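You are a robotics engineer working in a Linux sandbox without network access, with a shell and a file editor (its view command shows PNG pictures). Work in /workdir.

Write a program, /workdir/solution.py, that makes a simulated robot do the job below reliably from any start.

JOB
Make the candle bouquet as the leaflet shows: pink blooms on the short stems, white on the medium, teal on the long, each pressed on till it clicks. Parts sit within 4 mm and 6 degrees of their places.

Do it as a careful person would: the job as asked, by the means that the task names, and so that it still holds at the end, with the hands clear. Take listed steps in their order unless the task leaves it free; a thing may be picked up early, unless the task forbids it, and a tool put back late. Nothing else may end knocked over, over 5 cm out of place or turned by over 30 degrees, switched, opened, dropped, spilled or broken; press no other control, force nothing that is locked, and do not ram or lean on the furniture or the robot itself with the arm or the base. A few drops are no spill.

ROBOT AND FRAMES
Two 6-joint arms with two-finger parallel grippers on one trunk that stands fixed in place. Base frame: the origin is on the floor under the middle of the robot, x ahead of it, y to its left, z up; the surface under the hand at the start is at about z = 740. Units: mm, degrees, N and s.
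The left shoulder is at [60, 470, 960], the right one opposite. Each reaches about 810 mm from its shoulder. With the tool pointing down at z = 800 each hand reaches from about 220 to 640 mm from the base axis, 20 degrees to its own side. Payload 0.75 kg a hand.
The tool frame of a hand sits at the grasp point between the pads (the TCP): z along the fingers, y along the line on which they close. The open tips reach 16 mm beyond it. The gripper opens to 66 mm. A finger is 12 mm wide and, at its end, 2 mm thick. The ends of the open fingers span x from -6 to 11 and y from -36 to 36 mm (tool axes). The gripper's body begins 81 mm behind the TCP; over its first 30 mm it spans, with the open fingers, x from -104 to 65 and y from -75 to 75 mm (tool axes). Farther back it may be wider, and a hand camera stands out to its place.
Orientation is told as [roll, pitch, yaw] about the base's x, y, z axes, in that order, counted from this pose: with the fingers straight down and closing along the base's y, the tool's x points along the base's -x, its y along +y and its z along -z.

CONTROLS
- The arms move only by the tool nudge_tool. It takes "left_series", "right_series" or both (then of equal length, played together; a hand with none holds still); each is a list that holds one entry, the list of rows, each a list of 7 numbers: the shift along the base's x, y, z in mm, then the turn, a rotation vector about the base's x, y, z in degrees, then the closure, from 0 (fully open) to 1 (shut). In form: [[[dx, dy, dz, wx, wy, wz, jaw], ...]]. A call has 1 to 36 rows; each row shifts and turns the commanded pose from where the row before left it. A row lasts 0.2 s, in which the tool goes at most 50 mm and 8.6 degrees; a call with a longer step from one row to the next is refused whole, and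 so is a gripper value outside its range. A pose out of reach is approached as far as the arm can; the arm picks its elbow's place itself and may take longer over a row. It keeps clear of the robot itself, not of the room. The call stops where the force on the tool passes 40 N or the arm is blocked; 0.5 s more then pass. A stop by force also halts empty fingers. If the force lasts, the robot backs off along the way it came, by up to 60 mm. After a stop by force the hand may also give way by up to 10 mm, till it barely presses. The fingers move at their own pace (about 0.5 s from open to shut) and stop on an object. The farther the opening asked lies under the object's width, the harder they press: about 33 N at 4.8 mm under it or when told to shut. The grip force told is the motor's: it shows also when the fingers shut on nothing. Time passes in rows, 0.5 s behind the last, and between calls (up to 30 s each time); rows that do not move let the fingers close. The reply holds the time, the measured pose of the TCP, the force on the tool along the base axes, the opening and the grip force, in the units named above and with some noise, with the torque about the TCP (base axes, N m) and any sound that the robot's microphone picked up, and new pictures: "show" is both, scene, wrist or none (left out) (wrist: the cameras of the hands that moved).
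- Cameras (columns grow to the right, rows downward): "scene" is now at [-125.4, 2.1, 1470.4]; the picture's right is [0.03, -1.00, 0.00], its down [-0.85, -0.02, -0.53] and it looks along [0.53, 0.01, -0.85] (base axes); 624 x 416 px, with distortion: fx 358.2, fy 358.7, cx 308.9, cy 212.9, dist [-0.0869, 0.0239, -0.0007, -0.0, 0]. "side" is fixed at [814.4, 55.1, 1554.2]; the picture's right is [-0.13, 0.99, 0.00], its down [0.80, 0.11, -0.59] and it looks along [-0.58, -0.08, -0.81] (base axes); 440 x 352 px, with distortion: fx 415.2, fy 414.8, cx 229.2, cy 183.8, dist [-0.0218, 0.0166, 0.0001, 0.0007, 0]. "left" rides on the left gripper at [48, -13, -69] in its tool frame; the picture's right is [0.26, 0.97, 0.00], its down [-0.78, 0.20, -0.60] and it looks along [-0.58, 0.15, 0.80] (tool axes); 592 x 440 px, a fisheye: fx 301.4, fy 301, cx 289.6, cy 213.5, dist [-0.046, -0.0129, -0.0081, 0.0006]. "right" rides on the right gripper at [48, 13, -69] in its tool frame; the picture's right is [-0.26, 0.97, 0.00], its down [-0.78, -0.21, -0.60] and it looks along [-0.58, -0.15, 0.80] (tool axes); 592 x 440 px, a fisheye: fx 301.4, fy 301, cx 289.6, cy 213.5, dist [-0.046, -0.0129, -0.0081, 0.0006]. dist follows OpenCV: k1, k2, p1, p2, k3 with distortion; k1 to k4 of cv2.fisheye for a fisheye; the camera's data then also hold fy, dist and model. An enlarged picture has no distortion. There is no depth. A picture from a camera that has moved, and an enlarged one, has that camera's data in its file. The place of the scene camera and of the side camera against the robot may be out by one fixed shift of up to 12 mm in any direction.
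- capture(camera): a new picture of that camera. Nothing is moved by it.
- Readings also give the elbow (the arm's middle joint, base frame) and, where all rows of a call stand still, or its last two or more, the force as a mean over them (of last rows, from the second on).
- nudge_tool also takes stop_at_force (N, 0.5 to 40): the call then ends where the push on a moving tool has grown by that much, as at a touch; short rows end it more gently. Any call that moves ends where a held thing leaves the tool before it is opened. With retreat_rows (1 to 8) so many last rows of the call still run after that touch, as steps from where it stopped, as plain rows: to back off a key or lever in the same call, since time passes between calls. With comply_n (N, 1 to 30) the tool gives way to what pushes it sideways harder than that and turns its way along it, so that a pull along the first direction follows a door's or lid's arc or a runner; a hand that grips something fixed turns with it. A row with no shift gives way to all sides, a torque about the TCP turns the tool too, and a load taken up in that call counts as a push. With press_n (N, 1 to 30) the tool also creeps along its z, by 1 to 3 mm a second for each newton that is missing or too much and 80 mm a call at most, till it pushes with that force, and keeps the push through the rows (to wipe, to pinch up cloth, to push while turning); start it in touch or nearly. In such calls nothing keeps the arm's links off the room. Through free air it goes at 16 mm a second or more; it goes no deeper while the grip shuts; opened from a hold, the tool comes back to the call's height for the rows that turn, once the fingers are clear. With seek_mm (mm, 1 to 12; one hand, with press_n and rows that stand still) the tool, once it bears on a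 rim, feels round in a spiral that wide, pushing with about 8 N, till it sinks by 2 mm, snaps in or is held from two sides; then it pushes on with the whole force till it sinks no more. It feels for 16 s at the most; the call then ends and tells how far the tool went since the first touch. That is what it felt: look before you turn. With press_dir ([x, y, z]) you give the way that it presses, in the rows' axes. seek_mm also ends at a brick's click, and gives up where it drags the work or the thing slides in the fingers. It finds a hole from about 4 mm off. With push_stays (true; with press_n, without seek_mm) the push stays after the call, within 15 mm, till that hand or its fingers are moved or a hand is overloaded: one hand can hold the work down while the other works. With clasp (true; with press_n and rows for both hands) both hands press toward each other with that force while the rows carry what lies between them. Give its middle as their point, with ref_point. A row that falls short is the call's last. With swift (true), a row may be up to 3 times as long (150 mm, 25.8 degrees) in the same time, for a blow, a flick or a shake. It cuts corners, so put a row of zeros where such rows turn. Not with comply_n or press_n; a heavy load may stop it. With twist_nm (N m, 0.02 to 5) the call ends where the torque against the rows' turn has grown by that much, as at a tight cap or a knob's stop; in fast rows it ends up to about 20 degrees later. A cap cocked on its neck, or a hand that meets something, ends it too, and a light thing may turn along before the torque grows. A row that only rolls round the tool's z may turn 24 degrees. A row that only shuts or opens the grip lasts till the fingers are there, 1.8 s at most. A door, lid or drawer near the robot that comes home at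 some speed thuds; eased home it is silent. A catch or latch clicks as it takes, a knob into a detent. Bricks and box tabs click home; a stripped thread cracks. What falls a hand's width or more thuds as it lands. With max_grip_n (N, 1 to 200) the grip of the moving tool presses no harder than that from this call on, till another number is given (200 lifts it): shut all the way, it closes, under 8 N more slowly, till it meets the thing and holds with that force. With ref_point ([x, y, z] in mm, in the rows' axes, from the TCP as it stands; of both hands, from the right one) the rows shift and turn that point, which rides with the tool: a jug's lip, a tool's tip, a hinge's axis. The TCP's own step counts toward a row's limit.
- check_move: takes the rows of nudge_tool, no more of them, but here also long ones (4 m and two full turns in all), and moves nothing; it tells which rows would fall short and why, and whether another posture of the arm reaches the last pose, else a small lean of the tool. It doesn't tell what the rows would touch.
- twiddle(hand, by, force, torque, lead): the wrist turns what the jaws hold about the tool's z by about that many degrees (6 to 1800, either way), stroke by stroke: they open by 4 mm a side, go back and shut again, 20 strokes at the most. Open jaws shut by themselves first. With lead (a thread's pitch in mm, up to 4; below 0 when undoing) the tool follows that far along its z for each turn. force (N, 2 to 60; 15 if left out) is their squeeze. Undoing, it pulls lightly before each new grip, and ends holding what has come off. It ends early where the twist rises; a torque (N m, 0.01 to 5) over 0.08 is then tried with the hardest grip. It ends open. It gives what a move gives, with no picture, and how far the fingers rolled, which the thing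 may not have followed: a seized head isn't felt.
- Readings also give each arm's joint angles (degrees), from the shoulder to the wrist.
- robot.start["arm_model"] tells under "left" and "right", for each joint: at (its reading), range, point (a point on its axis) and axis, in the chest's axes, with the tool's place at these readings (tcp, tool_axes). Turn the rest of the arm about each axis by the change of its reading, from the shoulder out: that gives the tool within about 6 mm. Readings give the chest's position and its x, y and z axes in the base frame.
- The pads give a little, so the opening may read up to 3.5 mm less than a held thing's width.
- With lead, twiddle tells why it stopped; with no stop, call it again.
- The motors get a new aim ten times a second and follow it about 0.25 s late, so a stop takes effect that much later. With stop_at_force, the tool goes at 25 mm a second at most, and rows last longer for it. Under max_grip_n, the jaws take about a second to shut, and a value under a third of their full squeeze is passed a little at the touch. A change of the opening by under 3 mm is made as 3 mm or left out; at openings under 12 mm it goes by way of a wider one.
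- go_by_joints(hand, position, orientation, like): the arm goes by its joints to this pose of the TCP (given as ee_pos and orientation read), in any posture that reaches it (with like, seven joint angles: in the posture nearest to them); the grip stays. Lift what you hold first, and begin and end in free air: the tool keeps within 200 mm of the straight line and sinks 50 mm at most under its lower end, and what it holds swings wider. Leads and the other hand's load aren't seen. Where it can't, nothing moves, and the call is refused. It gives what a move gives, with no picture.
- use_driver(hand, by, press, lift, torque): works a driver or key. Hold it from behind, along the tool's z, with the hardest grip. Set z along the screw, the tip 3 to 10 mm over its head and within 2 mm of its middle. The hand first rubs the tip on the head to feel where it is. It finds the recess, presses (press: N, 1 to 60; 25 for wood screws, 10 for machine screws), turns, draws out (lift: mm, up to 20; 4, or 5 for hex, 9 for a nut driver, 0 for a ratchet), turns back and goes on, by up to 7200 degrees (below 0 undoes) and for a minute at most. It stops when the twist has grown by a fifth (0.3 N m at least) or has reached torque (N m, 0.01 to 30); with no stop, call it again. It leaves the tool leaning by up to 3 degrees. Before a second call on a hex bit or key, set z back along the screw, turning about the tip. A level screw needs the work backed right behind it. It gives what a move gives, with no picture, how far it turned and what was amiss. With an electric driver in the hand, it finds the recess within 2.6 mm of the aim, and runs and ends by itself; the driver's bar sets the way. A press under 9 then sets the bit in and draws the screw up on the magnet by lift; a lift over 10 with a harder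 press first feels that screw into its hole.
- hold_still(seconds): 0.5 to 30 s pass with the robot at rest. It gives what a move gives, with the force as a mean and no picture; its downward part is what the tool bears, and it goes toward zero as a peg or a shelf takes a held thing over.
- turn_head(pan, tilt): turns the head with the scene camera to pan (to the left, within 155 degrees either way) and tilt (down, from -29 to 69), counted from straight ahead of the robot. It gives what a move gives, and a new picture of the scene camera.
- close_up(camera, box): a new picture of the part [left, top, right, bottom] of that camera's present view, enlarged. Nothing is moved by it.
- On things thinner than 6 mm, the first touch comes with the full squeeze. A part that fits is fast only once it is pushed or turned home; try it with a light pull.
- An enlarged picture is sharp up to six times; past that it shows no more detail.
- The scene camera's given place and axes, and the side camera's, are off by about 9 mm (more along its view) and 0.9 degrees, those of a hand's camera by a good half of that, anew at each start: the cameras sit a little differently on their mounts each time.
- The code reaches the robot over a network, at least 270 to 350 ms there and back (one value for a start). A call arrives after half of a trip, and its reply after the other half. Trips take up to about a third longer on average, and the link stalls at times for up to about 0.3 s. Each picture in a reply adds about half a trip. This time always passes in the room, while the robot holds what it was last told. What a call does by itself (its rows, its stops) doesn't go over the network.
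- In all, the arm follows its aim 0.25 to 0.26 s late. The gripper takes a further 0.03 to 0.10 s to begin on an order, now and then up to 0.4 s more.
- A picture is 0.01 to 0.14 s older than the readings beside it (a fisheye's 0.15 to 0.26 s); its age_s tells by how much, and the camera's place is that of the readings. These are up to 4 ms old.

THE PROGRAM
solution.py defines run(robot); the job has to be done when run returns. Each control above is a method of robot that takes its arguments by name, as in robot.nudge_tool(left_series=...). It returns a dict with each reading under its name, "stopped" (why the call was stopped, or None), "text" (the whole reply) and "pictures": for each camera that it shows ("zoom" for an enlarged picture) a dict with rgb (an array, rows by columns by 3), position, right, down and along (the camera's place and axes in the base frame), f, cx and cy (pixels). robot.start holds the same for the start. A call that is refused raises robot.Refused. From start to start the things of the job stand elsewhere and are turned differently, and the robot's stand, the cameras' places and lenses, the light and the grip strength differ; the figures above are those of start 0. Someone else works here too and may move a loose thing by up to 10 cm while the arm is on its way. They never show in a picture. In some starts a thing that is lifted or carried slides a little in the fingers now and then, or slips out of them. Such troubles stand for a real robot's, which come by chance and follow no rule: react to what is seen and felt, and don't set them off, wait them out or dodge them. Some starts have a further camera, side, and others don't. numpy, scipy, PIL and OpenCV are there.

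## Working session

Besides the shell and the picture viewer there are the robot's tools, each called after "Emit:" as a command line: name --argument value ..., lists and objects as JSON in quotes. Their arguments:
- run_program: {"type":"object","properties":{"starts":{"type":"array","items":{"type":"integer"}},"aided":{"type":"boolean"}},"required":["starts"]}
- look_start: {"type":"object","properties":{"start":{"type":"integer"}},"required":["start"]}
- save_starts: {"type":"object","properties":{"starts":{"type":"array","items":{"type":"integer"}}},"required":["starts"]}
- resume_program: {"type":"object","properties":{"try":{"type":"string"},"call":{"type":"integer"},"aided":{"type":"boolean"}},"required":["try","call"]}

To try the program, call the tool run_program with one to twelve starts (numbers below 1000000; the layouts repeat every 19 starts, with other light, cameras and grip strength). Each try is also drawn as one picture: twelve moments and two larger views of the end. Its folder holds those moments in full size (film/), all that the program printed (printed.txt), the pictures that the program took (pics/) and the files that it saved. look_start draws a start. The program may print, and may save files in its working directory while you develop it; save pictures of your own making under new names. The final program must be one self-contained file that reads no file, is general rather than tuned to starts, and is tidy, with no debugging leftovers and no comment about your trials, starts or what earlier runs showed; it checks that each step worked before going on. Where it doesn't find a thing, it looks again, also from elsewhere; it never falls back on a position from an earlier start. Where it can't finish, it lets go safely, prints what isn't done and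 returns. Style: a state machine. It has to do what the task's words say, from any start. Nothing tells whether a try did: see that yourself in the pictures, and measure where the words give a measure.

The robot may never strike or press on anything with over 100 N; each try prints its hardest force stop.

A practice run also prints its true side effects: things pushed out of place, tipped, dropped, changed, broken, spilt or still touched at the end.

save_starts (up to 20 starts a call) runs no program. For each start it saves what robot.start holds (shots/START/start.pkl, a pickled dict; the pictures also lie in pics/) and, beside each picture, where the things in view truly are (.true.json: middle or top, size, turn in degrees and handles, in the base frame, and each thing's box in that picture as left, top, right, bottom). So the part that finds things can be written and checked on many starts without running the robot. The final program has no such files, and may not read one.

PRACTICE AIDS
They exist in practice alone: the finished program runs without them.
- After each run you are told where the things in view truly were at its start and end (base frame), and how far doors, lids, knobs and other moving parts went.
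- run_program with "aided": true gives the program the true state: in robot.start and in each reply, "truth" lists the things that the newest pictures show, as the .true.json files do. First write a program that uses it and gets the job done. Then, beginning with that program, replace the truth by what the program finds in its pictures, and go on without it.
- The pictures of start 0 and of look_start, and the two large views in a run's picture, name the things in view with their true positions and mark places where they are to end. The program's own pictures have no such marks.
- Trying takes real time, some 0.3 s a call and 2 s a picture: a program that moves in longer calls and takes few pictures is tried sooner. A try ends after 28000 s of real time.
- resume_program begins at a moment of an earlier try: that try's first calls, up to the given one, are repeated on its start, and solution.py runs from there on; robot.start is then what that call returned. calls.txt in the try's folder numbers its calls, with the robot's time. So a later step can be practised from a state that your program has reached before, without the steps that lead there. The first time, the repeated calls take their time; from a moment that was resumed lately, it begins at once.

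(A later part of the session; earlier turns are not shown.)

```bash
cd /workdir && cat src/d_parts.py src/e_scene.py src/g_eyes.py
```

```text
# ---------------------------------------------------------------- the parts' shapes

TABLE_Z = 740.0
PLANTER_HALF, PLANTER_HEIGHT, HOLE_PITCH, HOLE_DEPTH = 60.0, 60.0, 36.0, 40.0
STRIPE_TOP, STRIPE_BOTTOM, STRIPE_HALF = -23.5, -39.5, 60.4
HOLES = np.array([[0, 0, 0], [1, 1, 0], [-1, 1, 0], [-1, -1, 0], [1, -1, 0]]) * HOLE_PITCH
DIAGONALS = ([1, 3], [2, 4])
PLAIN_TOP = np.array([(x, y, 0) for x in (-50, -18, 18, 50) for y in (-50, -18, 18, 50)])
STEM_LENGTH = {"short": 94.0, "medium": 124.0, "long": 154.0}
BLOOM_FOR = {"short": "pink", "medium": "white", "long": "teal"}
PEG_LENGTH = 9.0
RACK_ORDER, RACK_PITCH, RACK_FLOOR, SLOT_DEPTH = ("short", "short", "medium", "medium", "long"), 45.3, 5.0, 25.0
RACK_HEIGHT = RACK_FLOOR + SLOT_DEPTH + 10.0  # with some room over it
BLOOM_RADIUS, DISC_HEIGHT, WICK_HEIGHT = 23.0, 25.5, 34.0
DISC_PROFILE = [(24.4, 6.36), (25.8, 6.07), (26.7, 0.8)]
CALYX_PROFILE = [(0.0, 13.55), (10.0, 18.1), (10.5, 21.0), (18.0, 23.0)]
LEAFLET_HALF, LEAFLET_HEIGHT, LEAFLET_LEAN = 210.0, 282.0, 20.0
FINGER_EDGES = [((-5.05, 0.25, 16), (-21.9, 4.8, -32.8), (-1, -1, 0), 16),  # back, flank and tip: ends, way outward, points
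                ((5.05, 2.35, 16), (13.05, 18.5, -22.8), (1, 1, 1), 16),
                ((5.05, 0, 16), (-5.05, 0, 16), (0, -1, 1), 8)]


def finger_outlines(eye):
    """Silhouette edges of the two open fingers in the tool frame; the nearer finger's back is left out."""
    outlines = []
    for side in (1, -1) if eye[1] > 0 else (-1, 1):
        for a, b, outward, count in FINGER_EDGES if outlines else FINGER_EDGES[1:]:
            a, b = (np.array([a, b]) + [0, FULL_OPENING / 2, 0]) * [1, side, 1]
            outlines.append(straight_edge(a + 0.1 * (b - a), b - 0.1 * (b - a), count, np.multiply(outward, [1, side, 1]), eye, "dark"))
    return outlines


def stem_outlines(length, low=-np.inf, high=np.inf, spacing=1.5):
    """A stem's frame has its origin at the foot."""
    collar = [(length - 16, 3), (length - 11, 6.92), (length - 9, 6.92), (length - 8.99, 3)]
    profile = [(0, 1.2), (4, 3), *collar, (length - 2, 3), (length, 2)]
    return lambda eye: [silhouette(profile, eye, "green", spacing, low, high)]


def disc_outlines(eye):
    """The yellow middle of a bloom. A bloom's frame has its origin at the mouth of the socket."""
    return [silhouette(DISC_PROFILE, eye, "gold", spacing=0.6)]


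def bloom_outlines(eye):
    return disc_outlines(eye) + [silhouette(CALYX_PROFILE, eye, "green", spacing=1.0, high=7.0)]


def planter_outlines(free_holes=()):
    """The planter's frame has its origin in the middle of the top."""

    def outlines_from(eye):
        outlines, half = [], PLANTER_HALF
        faces = [heading(90 * k) for k in range(4)]
        facing = [(eye - half * n) @ n / np.linalg.norm(eye - half * n) for n in faces]
        for k, n in enumerate(faces):
            t = np.cross(UP, n)
            a, b = half * n - 0.94 * half * t, half * n + 0.94 * half * t
            if facing[k] < -0.02:
                outlines.append(straight_edge(a, b, 24, n - UP * 1e-3, eye, "white"))
            if facing[k] > 0.12:
                outlines.append(straight_edge(a, b, 16, -UP, eye, "white", "white", step=-1))
                for z, outward in ((STRIPE_TOP, UP), (STRIPE_BOTTOM, -UP)):
                    shift = z * UP + (STRIPE_HALF - half) * n
                    outlines.append(straight_edge(a + shift, b + shift, 20, outward, eye, "teal", "white"))
                for side in (-1, 1):
                    if facing[(k + side) % 4] < -0.02:
                        corner = half * (n + side * t)
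                        for top, bottom, colour in ((0, STRIPE_TOP, "white"), (STRIPE_TOP, STRIPE_BOTTOM, "teal")):
                            outlines.append(straight_edge(corner + (top - 2) * UP, corner + (bottom + 2) * UP, 6, side * t, eye, colour))
        for hole in HOLES[list(free_holes)]:
            sight = unit(eye - hole)
            if sight[2] > 0.55:
                rim, radial = ring(3.3, -2.0, 14)
                seen = (radial @ sight < 0.1) | (sight[2] > 0.76)
                outlines.append(Outline(hole + rim[seen], radial[seen], "any", "white", step=1))
        return outlines

    return outlines_from


def leaflet_outlines(eye):
    """The foot of the leaflet's face. Its frame lies in the middle of that edge, with x pointing away from the reader."""
    slant, end = rot([0, LEAFLET_LEAN, 0])[:, 2], np.array([0, LEAFLET_HALF, 0])
    return [straight_edge(-0.97 * end, 0.97 * end, 30, (-1, 0, 0), eye, "white")] + [
        straight_edge(side * end + 8 * slant, side * end + 70 * slant, 6, side * end, eye, "white") for side in (-1, 1)]


class Solid:
    """Room that a thing takes up: a box with these half sizes, grown sideways by radius."""

    def __init__(self, pose, half, radius=0.0):
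        self.pose, self.half, self.radius = pose, np.array(half, np.float32), radius

    def distance(self, points):
        over = np.abs((points - self.pose.p.astype(np.float32)) @ self.pose.R.astype(np.float32)) - self.half
        x, y, z = over[..., 0], over[..., 1], over[..., 2]
        side = np.hypot(np.maximum(x, 0), np.maximum(y, 0)) + np.minimum(np.maximum(x, y), 0) - self.radius
        return np.hypot(np.maximum(side, 0), np.maximum(z, 0)) + np.minimum(np.maximum(side, z), 0)

    def hides(self, points, eye, margin=1.0):
        """Whether it stands between each point and the eye."""
        steps, points = np.arange(8.0, 420.0, 6.0)[:, None], np.asarray(points)[..., None, :]
        between = steps[:, 0] < np.linalg.norm(eye - points, axis=-1)
        return np.any((self.distance(points + steps * unit(eye - points)) < margin) & between, axis=-1)


def column(foot, height, radius):
    return Solid(Pose(foot + UP * height / 2), (0, 0, height / 2), radius)


def bloom_solids(foot):
    return [column(foot, 22, BLOOM_RADIUS), column(foot, 29, 13)]


def beam(a, b, radius):
    return Solid(Pose((a + b) / 2, turn_onto(UP, b - a)), (0, 0, np.linalg.norm(b - a) / 2 + radius / 2), radius)


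def arm_solids(hand, pose):
    """Room that an arm takes up with its tool at this pose."""
    wrist, elbow = wrist_of(pose), elbow_of(hand, inverse(hand, pose))
    return [Solid(pose @ Pose([0, 0, -12]), (12, 38, 28)), Solid(pose @ Pose([18, 0, -72]), (46, 75, 33)),
            Solid(pose @ Pose([-38, 0, -125]), (72, 30, 22)), beam(pose([0, 0, -120]), wrist, 40),
            beam(wrist, elbow, 42), beam(elbow, SHOULDER[hand], 50)]


def hand_spheres(hand, opening):
    """Rows of x, y, z and radius in the tool frame that cover a hand."""
    finger = [(0, 1, 12, 5), (3, 3, 2, 5.5), (4, 7, -9, 7.5), (5, 11, -22, 10), (9, 15, -38, 14), (12, 20, -58, 17), (10, 25, -74, 17)]
    spheres = [(across, side * (opening / 2 + y), z, r) for x, y, z, r in finger for across in sorted({-x, x}) for side in (-1, 1)]
    spheres += [(x, y, -93, 16) for x in (-9, 9) for y in np.linspace(-62, 62, 6)]
    camera = -13 * SIDE[hand]
    spheres += [(48, camera, -69, 12), (53, camera, -82, 14), (32, camera, -88, 12)]
    spheres += [(-85, 8, -120, 28), (-85, -8, -120, 28), (-45, 0, -115, 20)]
    return np.array(spheres + [(-4, 0, z, 36) for z in (-125, -160, -195)])


def swept_spheres(hand, spheres, poses, q):
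    """Centres and radii of these spheres of the hand, and of some along the forearm, at each of many poses."""
    wrist = wrist_of(poses)[..., None, :]
    forearm = wrist + np.array([0.15, 0.3, 0.5])[:, None] * (elbow_of(hand, q)[..., None, :] - wrist)
    centres = np.concatenate([poses.p[..., None, :] + spheres[..., :3] @ np.swapaxes(poses.R, -1, -2), forearm], axis=-2)
    return centres.astype(np.float32), np.r_[np.atleast_2d(spheres[..., 3])[0], 36, 36, 36].astype(np.float32)

# ---------------------------------------------------------------- finding things on the table

WORK_AREA = np.array([[170.0, -520.0], [720.0, 420.0]])


def table_grid(step, z):
    axes = [np.arange(low, high, step) for low, high in WORK_AREA.T]
    return np.stack(np.meshgrid(*axes, [z], indexing="ij"), axis=-1)[:, :, 0]


def best_placement(view, outlines_from, places, yaws):
    """The upright pose among these places and yaws whose outlines match best, and that match."""
    middle = places.mean(axis=0)
    return best_shift([view], outlines_from, [Pose(middle, rot([0, 0, yaw])) for yaw in yaws], places - middle, gap=4.0)


def find_leaflet(view):
    places = table_grid(7.0, TABLE_Z).reshape(-1, 3)
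    places = places[(places[:, 0] > 400) & (np.abs(places[:, 1]) < 320)]
    pose, match = best_placement(view, leaflet_outlines, places, np.arange(-33, 34, 1.5))
    return pose if match > 0.35 else None


def find_planter(view):
    """The planter's rough pose: a white top of its size with the teal stripe on the side that faces the camera."""
    places = table_grid(4.0, TABLE_Z + PLANTER_HEIGHT).reshape(-1, 3)
    top = view.tint_at("white", places[:, None] + ring(45, 0, 10)[0]).mean(axis=1)
    near = unit((view.cam.p - places) * [1, 1, 0])
    stripe = view.tint_at("teal", places[:, None] + near[:, None] * np.arange(55, 95, 5)[:, None] - 31 * UP).max(axis=1)
    best, best_match = None, 0.3
    places = places[(top > 0.55) & (stripe > 0.4)]
    while len(places):
        group = np.linalg.norm(places - places[0], axis=1) < 130
        pose, match = best_placement(view, planter_outlines(), places[group], np.arange(0, 90, 3.0))
        if match > best_match:
            best, best_match = pose, match
        places = places[~group]
    return best


def fit_planter(view, guess, free_holes, reach, tilt):
    """The planter's exact pose in one camera's frame, if it lies within reach mm and about tilt degrees of the guess."""
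    outlines_from = planter_outlines(free_holes)
    if reach:
        guesses = [guess.turned(rot([0, 0, turn])) for turn in (-4, 0, 4)]
        guess, _ = best_shift([view], outlines_from, guesses, shifts_across(view, guess.p, reach, 2.5, (-14, 0, 14)), gap=3.0)
    fit = Fit([view], outlines_from, guess, [12, 12, 12, tilt, tilt, 4], [6, 4, 3, 2, 1.5, 1, 1] if reach else [3, 2, 1.2, 1])
    note("planter", fit.pose.minus(guess), fit.count, fit.share)  # DBG
    sketch("planter", [view], fit.pose, outlines_from)  # DBG
    return fit.pose if fit.share > 0.3 and fit.count >= 40 else None


def find_rack(view):
    """The pose of the full rack: its origin at the first stem's foot, x along the row."""
    step = 3.0
    feet = table_grid(step, TABLE_Z + RACK_FLOOR)
    across = unit(np.cross(UP, feet - view.cam.p))

    def green(height, aside=0.0):
        return view.tint_at("green", feet + height * UP + aside * across)

    likeness = {}
    for kind, length in STEM_LENGTH.items():
        shaft = np.mean([green(z) for z in np.linspace(RACK_HEIGHT, length - 3, 8)], axis=0)
        collar = green(length - 10, 4.5) * green(length - 10, -4.5)
        likeness[kind] = shaft * (1 + collar) * (1 - 0.3 * green(length + 12)) * (1 - 0.5 * green(length - 30, 9) * green(length - 30, -9))
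    cells = np.array(np.unravel_index(np.argsort(likeness[RACK_ORDER[-1]], axis=None)[-400:], feet.shape[:2]))
    yaws = np.arange(0, 360, 1.0)
    pitch = np.array([heading(yaw)[:2] for yaw in yaws]).T * RACK_PITCH / step
    total = sum(map_coordinates(likeness[kind], cells[:, :, None] - k * pitch[:, None], order=1)
                for k, kind in enumerate(RACK_ORDER[::-1])) / len(RACK_ORDER)
    cell, turn = np.unravel_index(total.argmax(), total.shape)
    origin = feet[tuple(cells[:, cell])] - heading(yaws[turn]) * RACK_PITCH * (len(RACK_ORDER) - 1)
    return Pose(origin, rot([0, 0, yaws[turn]])) if total.max() > 0.6 else None


def bloom_likeness(view, colour, feet):
    """How much an upright bloom of this colour seems to stand at each of these points, from 0 to 1."""
    disc = view.tint_at("yellow", feet[:, None] + ring(3.2, DISC_HEIGHT, 6)[0]).mean(axis=1)
    return disc * view.tint_at(colour, feet[:, None] + ring(11.0, DISC_HEIGHT - 1, 12)[0]).mean(axis=1)


def find_blooms(view):
    """Colour and foot of each upright bloom that seems to stand on the table, the clearest first."""
    feet = table_grid(2.0, TABLE_Z).reshape(-1, 3)
    feet = feet[view.tint_at("yellow", feet + DISC_HEIGHT * UP) > 0.3]
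    colours = list(BLOOM_FOR.values())
    likeness = np.array([bloom_likeness(view, colour, feet) for colour in colours])
    found = []
    while likeness.size and likeness.max() > 0.35:
        colour, index = np.unravel_index(likeness.argmax(), likeness.shape)
        found.append((colours[colour], feet[index]))
        likeness[:, np.linalg.norm(feet - feet[index], axis=1) < 1.6 * BLOOM_RADIUS] = 0
    return found



# ---------------------------------------------------------------- the head and the hands with their cameras

HEAD_TILT = 54.0
FINE_REACHES = [3.0, 2.5, 2.0, 1.2, 0.8, 0.6]


class Head:
    """The scene camera. Once corrected, its frame is the one in which the table is described."""

    def __init__(self, robot):
        self.robot, self.optics, self.view = robot, Optics(), None

    @property
    def eye(self):
        return self.view.cam.p

    def face(self, pan=0.0, tilt=HEAD_TILT):
        self.view = View(self.robot.turn_head(pan=pan, tilt=tilt)["pictures"]["scene"], self.optics)

    def correct(self, seen, true):
        """Moves the camera's assumed place so that a thing seen at one pose lies at the other."""
        cam = true @ seen.inv() @ self.view.cam
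        self.optics.mount, self.view.cam = self.optics.mount @ self.view.cam.inv() @ cam, cam

    def zoom(self, points):
        return enlarge(self.robot, "scene", self.view, points, self.optics)

    def panorama(self):
        area = table_grid(20.0, TABLE_Z)
        return stitch([self.zoom(half.reshape(-1, 3)) for half in np.array_split(area, 2, axis=1)], self.optics)


class Hand(Arm):
    """An arm with its camera. Its readings lean some degrees off the truth; tool is the pose with that lean trimmed away."""

    def __init__(self, robot, name):
        super().__init__(robot, name)
        self.optics, self.trim = Optics(), np.eye(3)
        self.lens = View(robot.start["pictures"][name], Optics()).within(self.pose)
        self.finger_views, self.calibrated = [self.lens], False
        self.part = self.held = None
        self.exits, self.empty_width = [], 0.0

    @property
    def tool(self):
        return Pose(self.pose.p, self.pose.R @ self.trim)

    @property
    def load(self):
        return self.tool @ self.held

    def reading_for(self, tool):
        return Pose(tool.p, tool.R @ self.trim.T)

    def eased(self, tool, azimuth, solids):
        """This pose, leaning a little more toward azimuth or turned aside if the arm's length needs it and the solids leave room."""
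        spheres = self.spheres()

        def gaps(pose):
            return np.array([(solid.distance(pose(spheres[:, :3])) - spheres[:, 3]).min() for solid in solids])

        for more, aside in sorted(itertools.product(range(10), range(-12, 13, 3)), key=np.linalg.norm):
            pose = tool.turned(rot([0, 0, aside]) @ rot(-more * heading(azimuth + 90)))
            if reaches(self.name, self.reading_for(pose)) and np.all(gaps(pose) >= np.minimum(gaps(tool) - 1.5, 12)):
                return pose
        return tool

    def go(self, tool, within=3.0, stride=16.0):
        self.settle(self.reading_for(tool), within, stride)

    def leave(self):
        """Goes out into free air through the poses that were noted for it, the last noted first."""
        while self.exits:
            self.line(self.exits.pop(), 10.0)

    def pinches(self, least=1.0):
        """Whether the shut fingers are kept apart by something."""
        return self.opening == 0 and self.width > self.empty_width + least

    def holds(self):
        """Whether the part is still there. A stem may sink so deep into the pads that only the camera tells."""
        return self.pinches() or (self.opening == 0 and self.part in STEM_LENGTH and shows_held_stem(self))

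    def retrim(self, turn):
        self.trim = self.pose.R.T @ turn @ self.tool.R

    def level_by(self, upright):
        """Trims the lean so that a thing seen at this pose stands upright, and gives the thing's pose after that."""
        seen = self.tool.inv() @ upright
        self.retrim(turn_onto(upright.R[:, 2], UP))
        return self.tool @ seen

    def bringing(self, tool, foot, axis=UP):
        """The pose, in about the attitude of tool, that brings the held part's foot to this point and its axis this way."""
        R = turn_onto(tool.R @ self.held.R[:, 2], axis) @ tool.R
        return Pose(foot - R @ self.held.p, R)

    def spheres(self):
        """Spheres in the tool frame that cover the hand and what it holds."""
        spheres = hand_spheres(self.name, self.width)
        if self.part in STEM_LENGTH:
            heights = np.linspace(3, STEM_LENGTH[self.part] - 8, 12)
            return np.vstack([spheres, np.c_[self.held(np.outer(heights, UP)), np.full(12, 6.0)]])
        return np.vstack([spheres, np.c_[self.held(ring(9, 14, 6)[0]), np.full(6, 15.0)]]) if self.part else spheres

    def look(self):
        return View(self.robot.capture(camera=self.name)["pictures"][self.name], self.optics).within(self.pose @ self.tool.inv())

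    def zoom(self, points):
        return enlarge(self.robot, self.name, self.lens, self.tool.inv()(points), self.optics).within(self.pose @ self.tool.inv())

    def calibrate(self):
        """Finds how the camera sits on its mount from the open fingers, seen here and at the places before."""
        self.finger_views.append(View(self.robot.capture(camera=self.name)["pictures"][self.name], Optics()).within(self.pose))
        first, (fit, sure) = self.finger_views[0], fit_fingers(self.finger_views)
        note("mount", self.name, fit.pose.minus(Pose()), fit.count, fit.share, sure)  # DBG
        if sure or (fit.count >= 80 and len(self.finger_views) > 3):
            self.optics.mount, self.lens, self.calibrated = first.cam.inv() @ fit.pose.inv() @ first.cam, first.within(fit.pose), True


def edge_support(views, pose, outline):
    """How much of a dark thing's edge is shown by some picture and belied by none."""
    found = max(find_edges(view, pose, outline, 1.0)[3].mean() for view in views)
    return found * min(np.mean(view.tint_at("dark", pose(outline.points - outline.outward)) > 0.3) for view in views)


def fit_fingers(views):
    """The fit of the open fingers with the best support for each edge, and whether it is sure: long edges alone leave the depth open."""
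    support = {}
    for depth in range(-30, 31, 5):
        start, _ = best_shift(views, finger_outlines, [Pose()], shifts_across(views[0], np.zeros(3), 18, 1.0, [depth]), gap=1.0)
        fit = Fit(views, finger_outlines, start, [6, 6, 6, 0.4, 0.4, 0.4], [4, 3, 2, 1.2, 0.8, 0.8])
        support[fit] = np.array([edge_support(views, fit.pose, outline) for outline in finger_outlines(fit.pose.inv()(views[0].cam.p))])
    fit = max(support, key=lambda fit: support[fit].sum() + fit.share)
    note("edges", support[fit], support, fit)  # DBG
    return fit, support[fit].min() > 0.45


def around(point, radius, low, high):
    """Points that span an upright cylinder."""
    return point + np.vstack([ring(radius, low, 12)[0], ring(radius, high, 12)[0]])


def fit_stem(views, kind, guess, spread, low, high=np.inf, reaches=FINE_REACHES):
    """A stem's fit by its part between two heights; spread is in mm at the middle of that part and in degrees."""
    outlines_from, middle = stem_outlines(STEM_LENGTH[kind], low, high), (low + min(high, STEM_LENGTH[kind])) / 2
    lever = np.eye(6)
    lever[:3, 3:] = np.cross(np.eye(3), -middle * np.radians(guess.R[:, 2])).T
    fit = Fit(views, outlines_from, guess, lever @ np.diag(np.square(spread)) @ lever.T, reaches)
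    note("stem", fit.pose.minus(guess), fit.count, fit.share, np.sqrt(np.diag(fit.covariance)))  # DBG
    sketch("stem", views, fit.pose, outlines_from)  # DBG
    return fit


def best_of(fits):
    """The first fit, unless another is clearly better."""
    return max(fits, key=lambda fit: fit.count * (1.12 if fit is fits[0] else 1.0))


def spot_racked_stem(hand, table, slot):
    """The rough pose of a stem in the rack. It is told from its neighbours by the whole row and the gap before the row's first."""
    view, shifts = hand.look(), shift_grid(46, 2.0, np.arange(-20, 21, 5))

    def match(index, kind, span):
        low = max(STEM_LENGTH[kind] - span, RACK_HEIGHT)
        return shift_matches([view], stem_outlines(STEM_LENGTH[kind], low, spacing=3.0), Pose(table.slot(index)), shifts, 2.8)

    kind, first = table.racked[slot], min(table.racked)
    row = sum(match(index, other, 70) * (1.0 if index == slot else 0.6) for index, other in table.racked.items() if abs(index - slot) <= 2)
    row -= 0.6 * match(first - 1, table.racked[first], 70) + np.sum((shifts / 120) ** 2, axis=1)
    foot = table.slot(slot) + shifts[np.argmax(row)]
    in_line = np.abs((table.slot(slot) + shifts - foot) @ unit(np.cross(UP, foot - view.cam.p))) < 8
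    matches = (row + match(slot, kind, 22)) * in_line
    guess = Pose(table.slot(slot) + shifts[np.argmax(matches)])
    note("rack shift", shifts[np.argmax(matches)], np.max(matches))  # DBG
    fit = fit_stem([view], kind, guess, [10, 10, 10, 3, 3, 1], max(RACK_HEIGHT, STEM_LENGTH[kind] - 80), reaches=[4, 3, 2, 1.5, 1])
    return fit.pose if fit.share > 0.45 else None


def see_stem(hand, kind, guess, low):
    """The exact pose of a stem's upper end, which lies near the guess."""
    length, fits = STEM_LENGTH[kind], []
    view = hand.zoom(guess(around(np.zeros(3), 12, low, length + 5)))
    top = stem_outlines(length, max(low, length - 35), spacing=2.0)
    for reach, depths in ((7, [0]), (18, [-8, 0, 8])):
        start, _ = best_shift([view], top, [guess], shifts_across(view, guess([0, 0, length - 12]), reach, 1.0, depths), gap=1.5)
        fits.append(fit_stem([view], kind, start, [4, 4, 4, 2, 2, 1], low))
        if fits[0].share > 0.8:
            break
    fit = best_of(fits)
    return fit.pose if fit.share > 0.45 else None


def spot_planted_stem(hand, kind, guess):
    """The pose of a planted stem whose top lies somewhere below the hand."""
    length = STEM_LENGTH[kind]
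    view = hand.zoom(guess(around(np.zeros(3), 35, length - 55, length + 10)))
    top = stem_outlines(length, length - 35, spacing=2.0)
    guess, _ = best_shift([view], top, [guess], shift_grid(28, 1.5, np.arange(-16, 17, 4)), gap=1.5)
    fit = fit_stem([view], kind, guess, [6, 6, 6, 3, 3, 1], length - 52)
    return fit.pose if fit.share > 0.5 else None


def stem_stands(view, kind, foot):
    length = STEM_LENGTH[kind]
    shifts = shifts_across(view, foot + length * UP, 10, 1.0)
    return best_shift([view], stem_outlines(length, length - 40), [Pose(foot)], shifts, gap=1.2)[1] > 0.7


def fit_bloom(view, outlines_from, guess, spread):
    lever = np.eye(6)
    lever[:3, 3:] = np.cross(np.eye(3), -DISC_HEIGHT * np.radians(guess.R[:, 2])).T
    fit = Fit([view], outlines_from, guess, lever @ np.diag(np.square(spread)) @ lever.T, [2.5, 1.5, 1.0, 0.6, 0.4, 0.4])
    note("bloom", fit.pose.minus(guess), fit.count, fit.share, np.sqrt(np.diag(fit.covariance)))  # DBG
    sketch("bloom", [view], fit.pose, outlines_from)  # DBG
    return fit


def see_bloom(hand, colour, foot, reach):
    """The exact pose of an upright bloom that stands within reach mm of this point."""
    view = hand.zoom(around(foot, reach + BLOOM_RADIUS, 10, WICK_HEIGHT))
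    feet = foot + shifts_across(view, foot + DISC_HEIGHT * UP, reach, 1.0)
    likeness = bloom_likeness(view, colour, feet)
    if likeness.max() < 0.3:
        return None
    guess = Pose(feet[likeness.argmax()])
    shifts = shifts_across(view, guess.p + DISC_HEIGHT * UP, 4, 0.5, np.linspace(-0.6, 0.6, 7) * reach)
    outlines_from = bloom_outlines if angle_between(view.cam.p - guess.p - DISC_HEIGHT * UP, UP) > 66 else disc_outlines
    guess, _ = best_shift([view], outlines_from, [guess], shifts, gap=0.8)
    fit = fit_bloom(view, outlines_from, guess, [8, 8, 8, 4, 4, 1])
    return fit.pose if fit.share > 0.45 else None


def in_fingers(hand, swings, slides, asides):
    """Poses of the held part swung about the line on which the fingers close, and its slides between and across the pads."""
    poses = [hand.tool @ Pose(R=rot([0, swing, 0])) @ hand.held for swing in swings]
    return poses, np.array(list(itertools.product(slides, asides, slides))) @ hand.tool.R.T


def see_held_bloom(hand):
    """Measures how the bloom lies between the fingers, where it may have slid or swung."""
    view, fits = hand.zoom(hand.load(around(np.zeros(3), 24, -6, WICK_HEIGHT))), []
    for slide, aside, swing in ((3, 3, 6), (12, 6, 30)):
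        poses, shifts = in_fingers(hand, range(-swing, swing + 1, 6), range(-slide, slide + 1), np.arange(-aside, aside + 1, 1.5))
        guess, _ = best_shift([view], bloom_outlines, poses, shifts, gap=0.8)
        fits.append(fit_bloom(view, bloom_outlines, guess, [3, 3, 3, 3, 3, 1]))
        if fits[0].share > 0.7:
            break
    fit = best_of(fits)
    if fit.share > 0.52:
        note("held change", (hand.tool.inv() @ fit.pose).minus(hand.held))  # DBG
        hand.held = hand.tool.inv() @ fit.pose
    return fit.share > 0.52


def shows_held_stem(hand):
    """Whether the stem's shaft shows just below the fingers."""
    shaft = stem_outlines(STEM_LENGTH[hand.part], STEM_GRIP[hand.part] - 24, STEM_GRIP[hand.part] - 4)
    poses, shifts = in_fingers(hand, range(-28, 29, 7), range(-8, 9, 4), range(-5, 6))
    _, match = best_shift([hand.look()], shaft, poses, shifts, gap=1.2)
    note("held stem", match)  # DBG
    return match > 0.7
```

```bash
cd /workdir && cat src/f_plan.py; cat dev/dbg.py
```

```text
# ---------------------------------------------------------------- what is where, and how to get at it

PLATFORM = Solid(Pose([-130, 0, 633]), (314, 900, 214))  # the robot's own, with the margin that the arms keep
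TABLE_TOP = Solid(Pose([500, 0, TABLE_Z - 100]), (1000, 1500, 100))
STEM_GRIP = {kind: length - 34.0 for kind, length in STEM_LENGTH.items()}
BLOOM_GRIP, BLOOM_OPENING, STEM_OPENING, STEM_RELEASE = 21.0, 57.0, 26.0, 18.0
STEM_TILTS, BLOOM_TILTS = np.arange(30.0, 71.0, 5.0), np.arange(20.0, 51.0, 5.0)
SHIFT_TILTS = np.r_[-45.0:-9.0:5.0, 0.0:56.0:5.0]
SINK_DEPTHS = (34.0, 25.0, 16.0)
HOVER = 7.0
CAMERA_AXIS = {hand: unit(np.array([-48.0, 13.0 * SIDE[hand], 69.0])) for hand in HANDS}
CAMERA_DISTANCE = 85.0
NO_WAY = 1000.0


class Table:
    """What is known of the things on the table."""

    def __init__(self):
        self.planter = self.leaflet = self.rack = None
        self.racked = dict(enumerate(RACK_ORDER))
        self.loose = {}
        self.planted, self.crowned = {}, set()
        self.failed = []

    def slot(self, index):
        return self.rack([index * RACK_PITCH, 0, 0])

    def stem_foot(self, hole):
        return self.planter(HOLES[hole] - HOLE_DEPTH * UP)

    def seat(self, hole):
        """Where the bloom's socket ends up on the stem in this hole."""
        return self.stem_foot(hole) + (STEM_LENGTH[self.planted[hole]] - PEG_LENGTH) * UP

    def free_holes(self):
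        return [hole for hole in range(len(HOLES)) if hole not in self.planted]

    def has(self, part, hole):
        return hole in (self.planted if part in STEM_LENGTH else self.crowned)

    def spare(self, part):
        """How many parts of this kind are neither in the rack nor on the planter."""
        if part in STEM_LENGTH:
            return RACK_ORDER.count(part) - [*self.racked.values(), *self.planted.values()].count(part)
        return [BLOOM_FOR[kind] for kind in RACK_ORDER].count(part) - [BLOOM_FOR[self.planted[hole]] for hole in self.crowned].count(part)

    def hides(self, point, eye, margin=0.0, but=None):
        """Whether the bouquet or a fixture stands in the line of sight."""
        return any(solid.hides(point, eye, margin) for solid in self.fixtures()[1:] + self.bouquet(but))

    def note_blooms(self, view):
        """Takes in the blooms that a picture shows on the table, and keeps those known in places that it doesn't show."""

        def unseen(foot, margin):
            return self.hides(foot + DISC_HEIGHT * UP, view.cam.p, margin) or not view.shows(view.project(foot + DISC_HEIGHT * UP), margin)

        def printed(foot):
            behind, aside, _ = self.leaflet.inv()(foot)
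            return behind > -15 and abs(aside) < LEAFLET_HALF

        blooms = [(colour, foot) for colour, foot in find_blooms(view) if not unseen(foot, 0) and not (self.leaflet and printed(foot))]
        blooms += [(colour, foot) for colour, foot in self.loose.values()
                   if unseen(foot, 14) and all(np.linalg.norm(foot - other) > BLOOM_RADIUS for _, other in blooms)]
        self.loose = {index: (colour, foot) for index, (colour, foot) in enumerate(blooms)
                      if [other for other, _ in blooms[:index]].count(colour) < self.spare(colour)}

    def highest(self):
        """The height of the bouquet so far."""
        tops = [self.seat(hole)[2] + (WICK_HEIGHT if hole in self.crowned else PEG_LENGTH) for hole in self.planted]
        return max([self.planter.p[2]] + tops)

    def sources(self, part):
        """Name and foot of each part of this kind that waits to be used."""
        if part in STEM_LENGTH:
            return {("slot", index): self.slot(index) for index, kind in self.racked.items() if kind == part}
        return {("loose", index): foot for index, (colour, foot) in self.loose.items() if colour == part}

    def bouquet(self, but=None):
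        solids = [Solid(self.planter.shifted(-PLANTER_HEIGHT / 2 * UP), (PLANTER_HALF, PLANTER_HALF, PLANTER_HEIGHT / 2))]
        solids += [column(self.stem_foot(hole), STEM_LENGTH[kind], 6) for hole, kind in self.planted.items() if ("hole", hole) != but]
        return solids + [solid for hole in self.crowned if ("hole", hole) != but for solid in bloom_solids(self.seat(hole))]

    def fixtures(self):
        solids = [PLATFORM]
        if self.rack:
            middle = self.rack @ Pose([2 * RACK_PITCH, 0, RACK_HEIGHT / 2 - RACK_FLOOR])
            solids.append(Solid(middle, (2 * RACK_PITCH + 28, 18, RACK_HEIGHT / 2)))
        if self.leaflet:
            face = self.leaflet @ Pose(R=rot([0, LEAFLET_LEAN, 0])) @ Pose([5, 0, LEAFLET_HEIGHT / 2])
            solids.append(Solid(face, (5, LEAFLET_HALF, LEAFLET_HEIGHT / 2)))
        return solids

    def solids(self, but=None):
        solids = [TABLE_TOP] + self.fixtures() + (self.bouquet(but) if self.planter else [])
        if self.rack:
            solids += [column(self.slot(index), STEM_LENGTH[kind], 6) for index, kind in self.racked.items() if ("slot", index) != but]
        return solids + [solid for index, (_, foot) in self.loose.items() if ("loose", index) != but for solid in bloom_solids(foot)]

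    def take(self, source):
        (self.racked if source[0] == "slot" else self.loose).pop(source[1], None)

    def put(self, part, hole):
        if part in STEM_LENGTH:
            self.planted[hole] = part
        else:
            self.crowned.add(hole)


def grip_height(part):
    return STEM_GRIP.get(part, BLOOM_GRIP)


class Approach:
    """Stations of a part's foot and of the hand that goes with it, as (mm back, mm up, lean, wanted clearance).

    The first and the last lie in free air. At the first the fingers may be opened wider, to see past them.
    """

    def __init__(self, part, foot, stations, opening, but=None, first_opening=None):
        self.height, self.foot, self.stations, self.but = grip_height(part), foot, np.array(stations, float), but
        self.opening, self.first_opening = opening, first_opening or opening

    def tool(self, stations, azimuth, tilt, foot=None):
        """The tool's pose at some stations, for one attitude or many. With a tilt below 0 the camera is on the far side."""
        back, up, lean = stations[..., 0], stations[..., 1], np.radians(stations[..., 2])
        back, up = back + self.height * np.sin(lean), up + self.height * np.cos(lean)
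        R = attitude(azimuth + 180 * (tilt < 0), tilt + stations[..., 2])
        point = (self.foot if foot is None else foot) - back[..., None] * heading(azimuth) + up[..., None] * UP
        return Pose(np.broadcast_to(point, R.shape[:-1]), R)

    def rate(self, hand, table, tilts, eye=None):
        """The lowest cost and its azimuth for each tilt; eye wants to see below the fingers."""
        turns = np.r_[-90.0:-41.0:7.5, -40.0:41.0:5.0, 45.0:91.0:7.5]
        azimuths = azimuth_of(self.foot - SHOULDER[hand]) + turns
        path = np.vstack([self.stations[:1]] + [np.linspace(a, b, int(np.ceil(np.hypot(*(b - a)[:2]) / 22)) + 1)[1:]
                                                for a, b in zip(self.stations, self.stations[1:])])
        poses = self.tool(path, azimuths[:, None], tilts[:, None, None])
        q = inverse(hand, poses)
        spare, wrist = spare_reach(hand, poses).min(axis=-1), np.nan_to_num(q[..., 4]).min(axis=-1)
        usable = reaches(hand, poses).all(axis=-1)
        strain = 3 * ramp(spare, 35, 0) ** 2 + 3 * ramp(wrist, 27, 10) ** 2 + ramp(q[..., 1].max(axis=-1), 64, 69)
        cost = np.where(usable, strain + 0.5 * (turns / 60) ** 2, NO_WAY)
        for name, visit in table.failed:
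            if name == hand and np.linalg.norm(visit.approach.foot - self.foot) < 15:
                cost += 0.7 + 2.5 * ramp(np.abs(wrap(azimuths - visit.azimuth)), 25, 0) * ramp(np.abs(tilts - visit.tilt), 25, 0)[:, None]
        if self.but and self.but[0] == "slot" and len(table.racked) > 1:
            cost += 3 * ramp(np.abs(wrap(azimuths - azimuth_of(table.rack.R[:, 0]), 180)), 35, 15)  # along the row, stems hide each other
        if usable.any():
            spheres = np.array([hand_spheres(hand, self.first_opening)] + [hand_spheres(hand, self.opening)] * (len(path) - 1))
            centres, radii = swept_spheres(hand, spheres, Pose(poses.p[usable], poses.R[usable]), q[usable])
            for solid in table.solids(self.but):
                if solid.distance(self.foot) < 380:
                    gap = (solid.distance(centres) - radii).min(axis=-1)
                    lack = np.maximum(0.45 * path[:, 3] - 3 - gap, 0).max(axis=-1)
                    cost[usable] += 4 * (ramp(gap / path[:, 3], 1, 0) ** 2).max(axis=-1) + 3 * lack + NO_WAY * (lack > 7)
            if eye is not None:
                toward = centres[:, np.abs(path[:, 1] - HOVER).argmin(), None] - (self.foot + np.linspace(5, 50, 4)[:, None, None] * UP)
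                in_the_way = np.linalg.norm(np.cross(toward, unit(eye - self.foot)), axis=-1) < radii + 4
                cost[usable] += 3 * in_the_way.any(axis=-1).mean(axis=-1)
        return cost.min(axis=1), azimuths[cost.argmin(axis=1)]


def pick_approach(part, source, foot):
    if part in STEM_LENGTH:
        return Approach(part, foot, [(50, 65, 0, 30), (26, 14, 0, 14), (0, 0, 0, 12), (0, 60, 0, 12)], STEM_OPENING, source, FULL_OPENING)
    return Approach(part, foot, [(20, 65, 0, 30), (0, 25, 0, 12), (0, 0, 0, 10), (0, 60, 0, 12)], BLOOM_OPENING, source, FULL_OPENING)


def stem_lean(height):
    """A stem comes down leaning back a little, which leaves the arm more reach."""
    return 0.1 * max(height - HOVER, 0)


def place_approaches(table, part, hole):
    if part not in STEM_LENGTH:
        stations = [(10, PEG_LENGTH + 42, 0, 28), (0, PEG_LENGTH + 14, 0, 14), (0, 0, 0, 10), (12, 30, 0, 12), (20, 55, 0, 14)]
        return [Approach(part, table.seat(hole), stations, BLOOM_OPENING, ("hole", hole))]
    entry = max(table.highest() - table.planter.p[2] + 20, 45)
    return [Approach(part, table.planter(HOLES[hole]),
                     [(0, entry, stem_lean(entry), 28), (0, HOVER, 0, 14), (0, -depth, 0, 10), (24, 16 - depth, 0, 10), (50, 40, 0, 14)],
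                     STEM_RELEASE, ("hole", hole)) for depth in SINK_DEPTHS]


class Visit:
    """An approach with the attitude chosen for it."""

    def __init__(self, approach, azimuth, tilt):
        self.approach, self.azimuth, self.tilt = approach, azimuth, tilt

    def tool(self, station, foot=None):
        return self.approach.tool(self.approach.stations[station], self.azimuth, self.tilt, foot)


class Move:
    """How one hand takes a part and puts it down in a hole, on a stem, or (with no hole) on the table."""

    def __init__(self, cost, hand, part, source, hole, pick, place):
        self.cost, self.hand, self.part, self.source, self.hole, self.pick, self.place = cost, hand, part, source, hole, pick, place


def cheapest_move(table, part, hole, sources, places, eye=None):
    """The hand leans by the same tilt at both ends, so the part stays upright."""
    tilts, best_tilt = (STEM_TILTS, 38) if part in STEM_LENGTH else (SHIFT_TILTS if hole is None else BLOOM_TILTS, 30)
    best = None
    for hand in HANDS:
        picks = [(source, pick_approach(part, source, foot)) for source, foot in sources.items()]
        picks = [(source, pick, *pick.rate(hand, table, tilts)) for source, pick in picks]
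        picks = [entry for entry in picks if entry[2].min() < NO_WAY]
        for rank, place in enumerate(places if picks else ()):
            placing, place_azimuths = place.rate(hand, table, tilts, eye)
            placing += (rank if hole is not None else 0.1 * rank) + ((np.abs(tilts) - best_tilt) / 20) ** 2 + (tilts < 0)
            for source, pick, picking, pick_azimuths in picks:
                i = np.argmin(picking + placing)
                if picking[i] + placing[i] < (best.cost if best else NO_WAY):
                    best = Move(picking[i] + placing[i], hand, part, source, hole,
                                Visit(pick, pick_azimuths[i], tilts[i]), Visit(place, place_azimuths[i], tilts[i]))
    return best


def plan_move(table, part, hole, eye):
    return cheapest_move(table, part, hole, table.sources(part), place_approaches(table, part, hole), eye if part in STEM_LENGTH else None)


def plan_placing(table, move, eye):
    """A new way for the part in the hand to its hole, with the tilt at which it was taken; None if there is none."""
    best, best_cost = None, NO_WAY
    for rank, place in enumerate(place_approaches(table, move.part, move.hole)):
        (cost,), (azimuth,) = place.rate(move.hand, table, np.array([move.pick.tilt]), eye if move.part in STEM_LENGTH else None)
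        if cost + rank < best_cost:
            best, best_cost = Visit(place, azimuth, move.pick.tilt), cost + rank
    return best


def plan_steps(table, steps, eye):
    """For what is left of these steps: each part with its move (None where there is no way) and the table before it."""
    plan = []
    for part, holes in steps:
        options = []
        for order in itertools.permutations([hole for hole in holes if not table.has(part, hole)]):
            state, entries = table, []
            for hole in order:
                move = plan_move(state, part, hole, eye)
                entries.append((part, move, state))
                state = copy.deepcopy(state)
                if move:
                    state.take(move.source)
                state.put(part, hole)
            options.append((plan_cost(entries) + bool(entries and not entries[0][1]), entries, state))
        _, entries, table = min(options, key=lambda option: option[0])
        plan += entries
    return plan


def plan_cost(plan):
    return sum(move.cost if move else NO_WAY for _, move, _ in plan)


def leaflet_steps(diagonal):
    """Part and holes of each step; the short stems take this diagonal of the planter."""
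    crossing = next(other for other in DIAGONALS if other != diagonal)
    return [("short", diagonal), ("pink", diagonal), ("medium", crossing), ("white", crossing), ("long", [0]), ("teal", [0])]


def plan_shift(table, source):
    """A move of a bloom to a free place on the table from which it is easy to take on to the planter."""
    part, foot = table.loose[source[1]]
    spots = table_grid(20.0, TABLE_Z).reshape(-1, 3)
    room = np.min([solid.distance(spots + 20 * UP) for solid in table.solids(source)[1:]], axis=0)
    far = np.array([np.linalg.norm((spots - SHOULDER[hand])[:, :2], axis=1) for hand in HANDS])
    awkward = ramp(room, 110, 40) * 3 + ramp(far.max(axis=0), 520, 700) * 2 + np.linalg.norm(spots - table.planter.p, axis=1) / 300
    behind, aside, _ = (spots - table.planter.p).T
    awkward[(room < 55) | (spots[:, 0] < 250) | (behind > 30) | (np.abs(aside) > 230)] = NO_WAY
    awkward[np.linalg.norm(spots - foot, axis=1) < 50] = NO_WAY
    stations = [(10, 60, 0, 30), (0, 14, 0, 14), (0, 0, 0, 10), (0, 18, 0, 10), (20, 60, 0, 14)]
    places = [Approach(part, spots[i], stations, BLOOM_OPENING, source) for i in np.argsort(awkward)[:24:3] if awkward[i] < NO_WAY]
    return cheapest_move(table, part, None, {source: foot}, places)


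def plan_watch(hand, solids, targets, other_eyes, tried, margin):
    """A tool pose from which the hand's camera sees the targets across the other eyes' lines of sight; None if there is none."""
    choices = np.meshgrid(np.arange(-80.0, 81.0, 8.0), np.arange(0.0, 33.0, 8.0), [230.0, 270.0, 320.0])
    turns, tilts, distances = (choice.ravel() for choice in choices)
    R = attitude(azimuth_of(targets[0] - SHOULDER[hand]) + turns, tilts)
    sight = R @ CAMERA_AXIS[hand]
    eyes = targets[0] + 20 * UP - distances[:, None] * sight
    usable = reaches(hand, Pose(eyes + CAMERA_DISTANCE * sight, R))
    if not usable.any():
        return None
    eyes, sight, poses = eyes[usable], sight[usable], Pose((eyes + CAMERA_DISTANCE * sight)[usable], R[usable])
    q = inverse(hand, poses)
    cost = 2 * ramp(spare_reach(hand, poses), 30, 0) ** 2 + ramp(q[:, 4], 25, 10)
    cost += ((tilts[usable] - 16) / 20) ** 2 + distances[usable] / 150
    centres, radii = swept_spheres(hand, hand_spheres(hand, FULL_OPENING), poses, q)
    hidden = np.zeros((len(eyes), len(targets)), bool)
    for solid in solids:
        gap = (solid.distance(centres) - radii).min(axis=-1)
        cost += 3 * ramp(gap, 2 * margin, margin) ** 2 + NO_WAY * (gap < margin)
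        hidden |= solid.hides(np.broadcast_to(targets, hidden.shape + (3,)), eyes[:, None, None], 3.0)
    cost += 8 * hidden.mean(axis=1)
    for eye in tried:
        cost += 5 * ramp(np.linalg.norm(eyes - eye, axis=1), 90, 0)
    for eye in other_eyes:
        other = unit(targets[0] - eye)
        cost += 6 * (unit(sight[:, :2]) @ unit(other[:2])) ** 2
    toward = centres[:, None] - targets[:, None]
    for eye in other_eyes[:1]:
        cost += 6 * (np.linalg.norm(np.cross(toward, unit(eye - targets[0])), axis=-1) < radii + 10).any(axis=-1).mean(axis=-1)
    return Pose(poses.p[cost.argmin()], poses.R[cost.argmin()]) if cost.min() < NO_WAY else None


def lifted(hand, q, height):
    """Joint angles that raise the hand, drawn toward the shoulder as far as the arm's length needs it."""
    pose = forward(hand, q).shifted(height * UP)
    inward = unit((SHOULDER[hand] - wrist_of(pose)) * [1, 1, 0])
    for back in range(0, 200, 10):
        if spare_reach(hand, pose.shifted(back * inward)) > 10 and reaches(hand, pose.shifted(back * inward)):
            return inverse(hand, pose.shifted(back * inward))
    return q


def plan_route(hand, start, goal, spheres, solids, margin=35.0):
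    """Joint angles to swing through, so that the arm and its load keep clear of the solids on the way from start to goal."""
    best, best_lack = None, np.inf
    for lifts in sorted(itertools.product((0, 50, 110, 180), repeat=2), key=sum):
        stops = [lifted(hand, q, lift) for q, lift in zip((start, goal), lifts) if lift] + [goal]
        q = np.vstack([np.linspace(a, b, int(np.abs(b - a).max() / 1.5) + 3) for a, b in zip([start] + stops, stops)])
        poses = [forward(hand, waypoint) for waypoint in q]
        poses = Pose([pose.p for pose in poses], [pose.R for pose in poses])
        centres, radii = swept_spheres(hand, spheres, poses, q)
        gone = np.r_[0, np.cumsum(np.linalg.norm(np.diff(poses.p, axis=0), axis=1))]
        gaps = np.array([(solid.distance(centres) - radii).min(axis=-1) for solid in solids])
        wanted = np.minimum(margin, np.minimum(gaps[:, :1] + 0.15 * gone, gaps[:, -1:] + 0.15 * (gone[-1] - gone)) - 4)
        lack = (wanted - gaps).max()
        if lack < best_lack:
            best, best_lack = stops, lack
        if lack <= 0:
            break
    if best_lack > 0.55 * margin:
        raise Trouble(f"the {hand} arm has no free way")
    return best



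import pickle, os, time, traceback, builtins, sys
np.set_printoptions(precision=2, suppress=True, linewidth=220)
SKETCH_DIR = None
class Tap:
    """records replies (without pixels) and remembers the truth"""
    calls, truth, start, t = 0, [], None, 0
    def __init__(self, robot):
        self.robot, self.log, self.start, self.Refused = robot, [], robot.start, robot.Refused
        self.keep('start', {}, robot.start)
    def keep(self, name, kw, r):
        if 'truth' in r and r['truth']: Tap.truth = r['truth']
        Tap.t = r.get('time_s', Tap.t)
        self.log.append((name, kw, dict(r, pictures={c: {k: v for k, v in p.items() if k != 'rgb'} for c, p in r.get('pictures', {}).items()})))
        if r.get('stopped') or r.get('heard'): note('   reply', name, r.get('stopped'), r.get('heard'))
    def __getattr__(self, name):
        def call(**kw):
            Tap.calls += 1
            try: r = getattr(self.robot, name)(**kw)
            except self.Refused as e:
                self.log.append((name, kw, str(e))); raise
            self.keep(name, kw, r); return r
        return call
def note(*a):
    print(f'[{Tap.calls} {Tap.t:.0f}s]', *[round(float(x), 2) if isinstance(x, (float, np.floating)) else x for x in a], file=sys.stdout if SKETCH_DIR else NOTES_FILE(), flush=True)
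def NOTES_FILE(f=[]):
    if not f: f.append(open('notes.txt', 'w'))
    return f[0]
def print(*a, **k):
    builtins.print(*a, **k)
    if 'file' not in k and not SKETCH_DIR: note(*a)
def sketch(tag, views, pose, outlines_from):
    if SKETCH_DIR:
        for i, v in enumerate(views): cv2.imwrite(f'{SKETCH_DIR}/{Tap.calls:03d}_{tag}{i}.png', draw(v, pose, outlines_from))
def things(word): return [t for t in Tap.truth if t['name'].startswith(word)]
def nearest(word, p):
    return min(things(word), key=lambda t: np.linalg.norm(np.array(t['centre']) - p), default=None)
def survey_truth(job):
    tb = job.table
    note('survey planter', tb.planter.p[:2], round(azimuth_of(tb.planter.R[:, 0]), 1), 'rack', tb.rack.p[:2], round(azimuth_of(tb.rack.R[:, 0])), 'leaflet', tb.leaflet and (tb.leaflet.p[:2], round(azimuth_of(tb.leaflet.R[:, 0]))),
         [(c[0], *f[:2].astype(int).tolist()) for c, f in tb.loose.values()])
    if Tap.truth:
        Tap.world = job.robot.capture(camera='scene')
        out = []
        for w, p in [('planter', tb.planter.p)] + [(k, tb.slot(i) + 60 * UP) for i, k in tb.racked.items()][-1:] + list(tb.loose.values()):
            t = nearest(w, p); out.append((w[:2], t and np.round(p[:2] - t['centre'][:2]).astype(int).tolist()))
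        note('   errors', out)
def stem_truth(job, kind, pose):
    c = pose([0, 0, STEM_LENGTH[kind] / 2]); t, b = nearest(kind, c), nearest('planter', c)
    if t and b: note('   stem error', (c - job.table.planter.p) - (np.array(t['centre']) - b['centre'] - 30 * UP), 'tilt', angle_between(pose.R[:, 2], UP), t['tilt'])
def hand_truth(job, hand, tag):
    if Tap.truth:
        t = nearest(hand.part, hand.load.p); s = nearest(job.table.planted[job.move.hole], hand.load.p)
        if t and s: note('   truth', tag, np.array(t['centre']) - s['centre'], 'tilts', t['tilt'], s['tilt'], 'world err', hand.load([0, 0, 13]) - t['centre'])
_run = run
def run(robot):
    tap = Tap(robot); t0 = time.process_time()
    try: _run(tap)
    except Exception: traceback.print_exc(); print(traceback.format_exc())
    finally:
        print('cpu', round(time.process_time() - t0), 'calls', Tap.calls, 'time', Tap.t)
        if not SKETCH_DIR: pickle.dump(tap.log, open('log.pkl', 'wb'))
```

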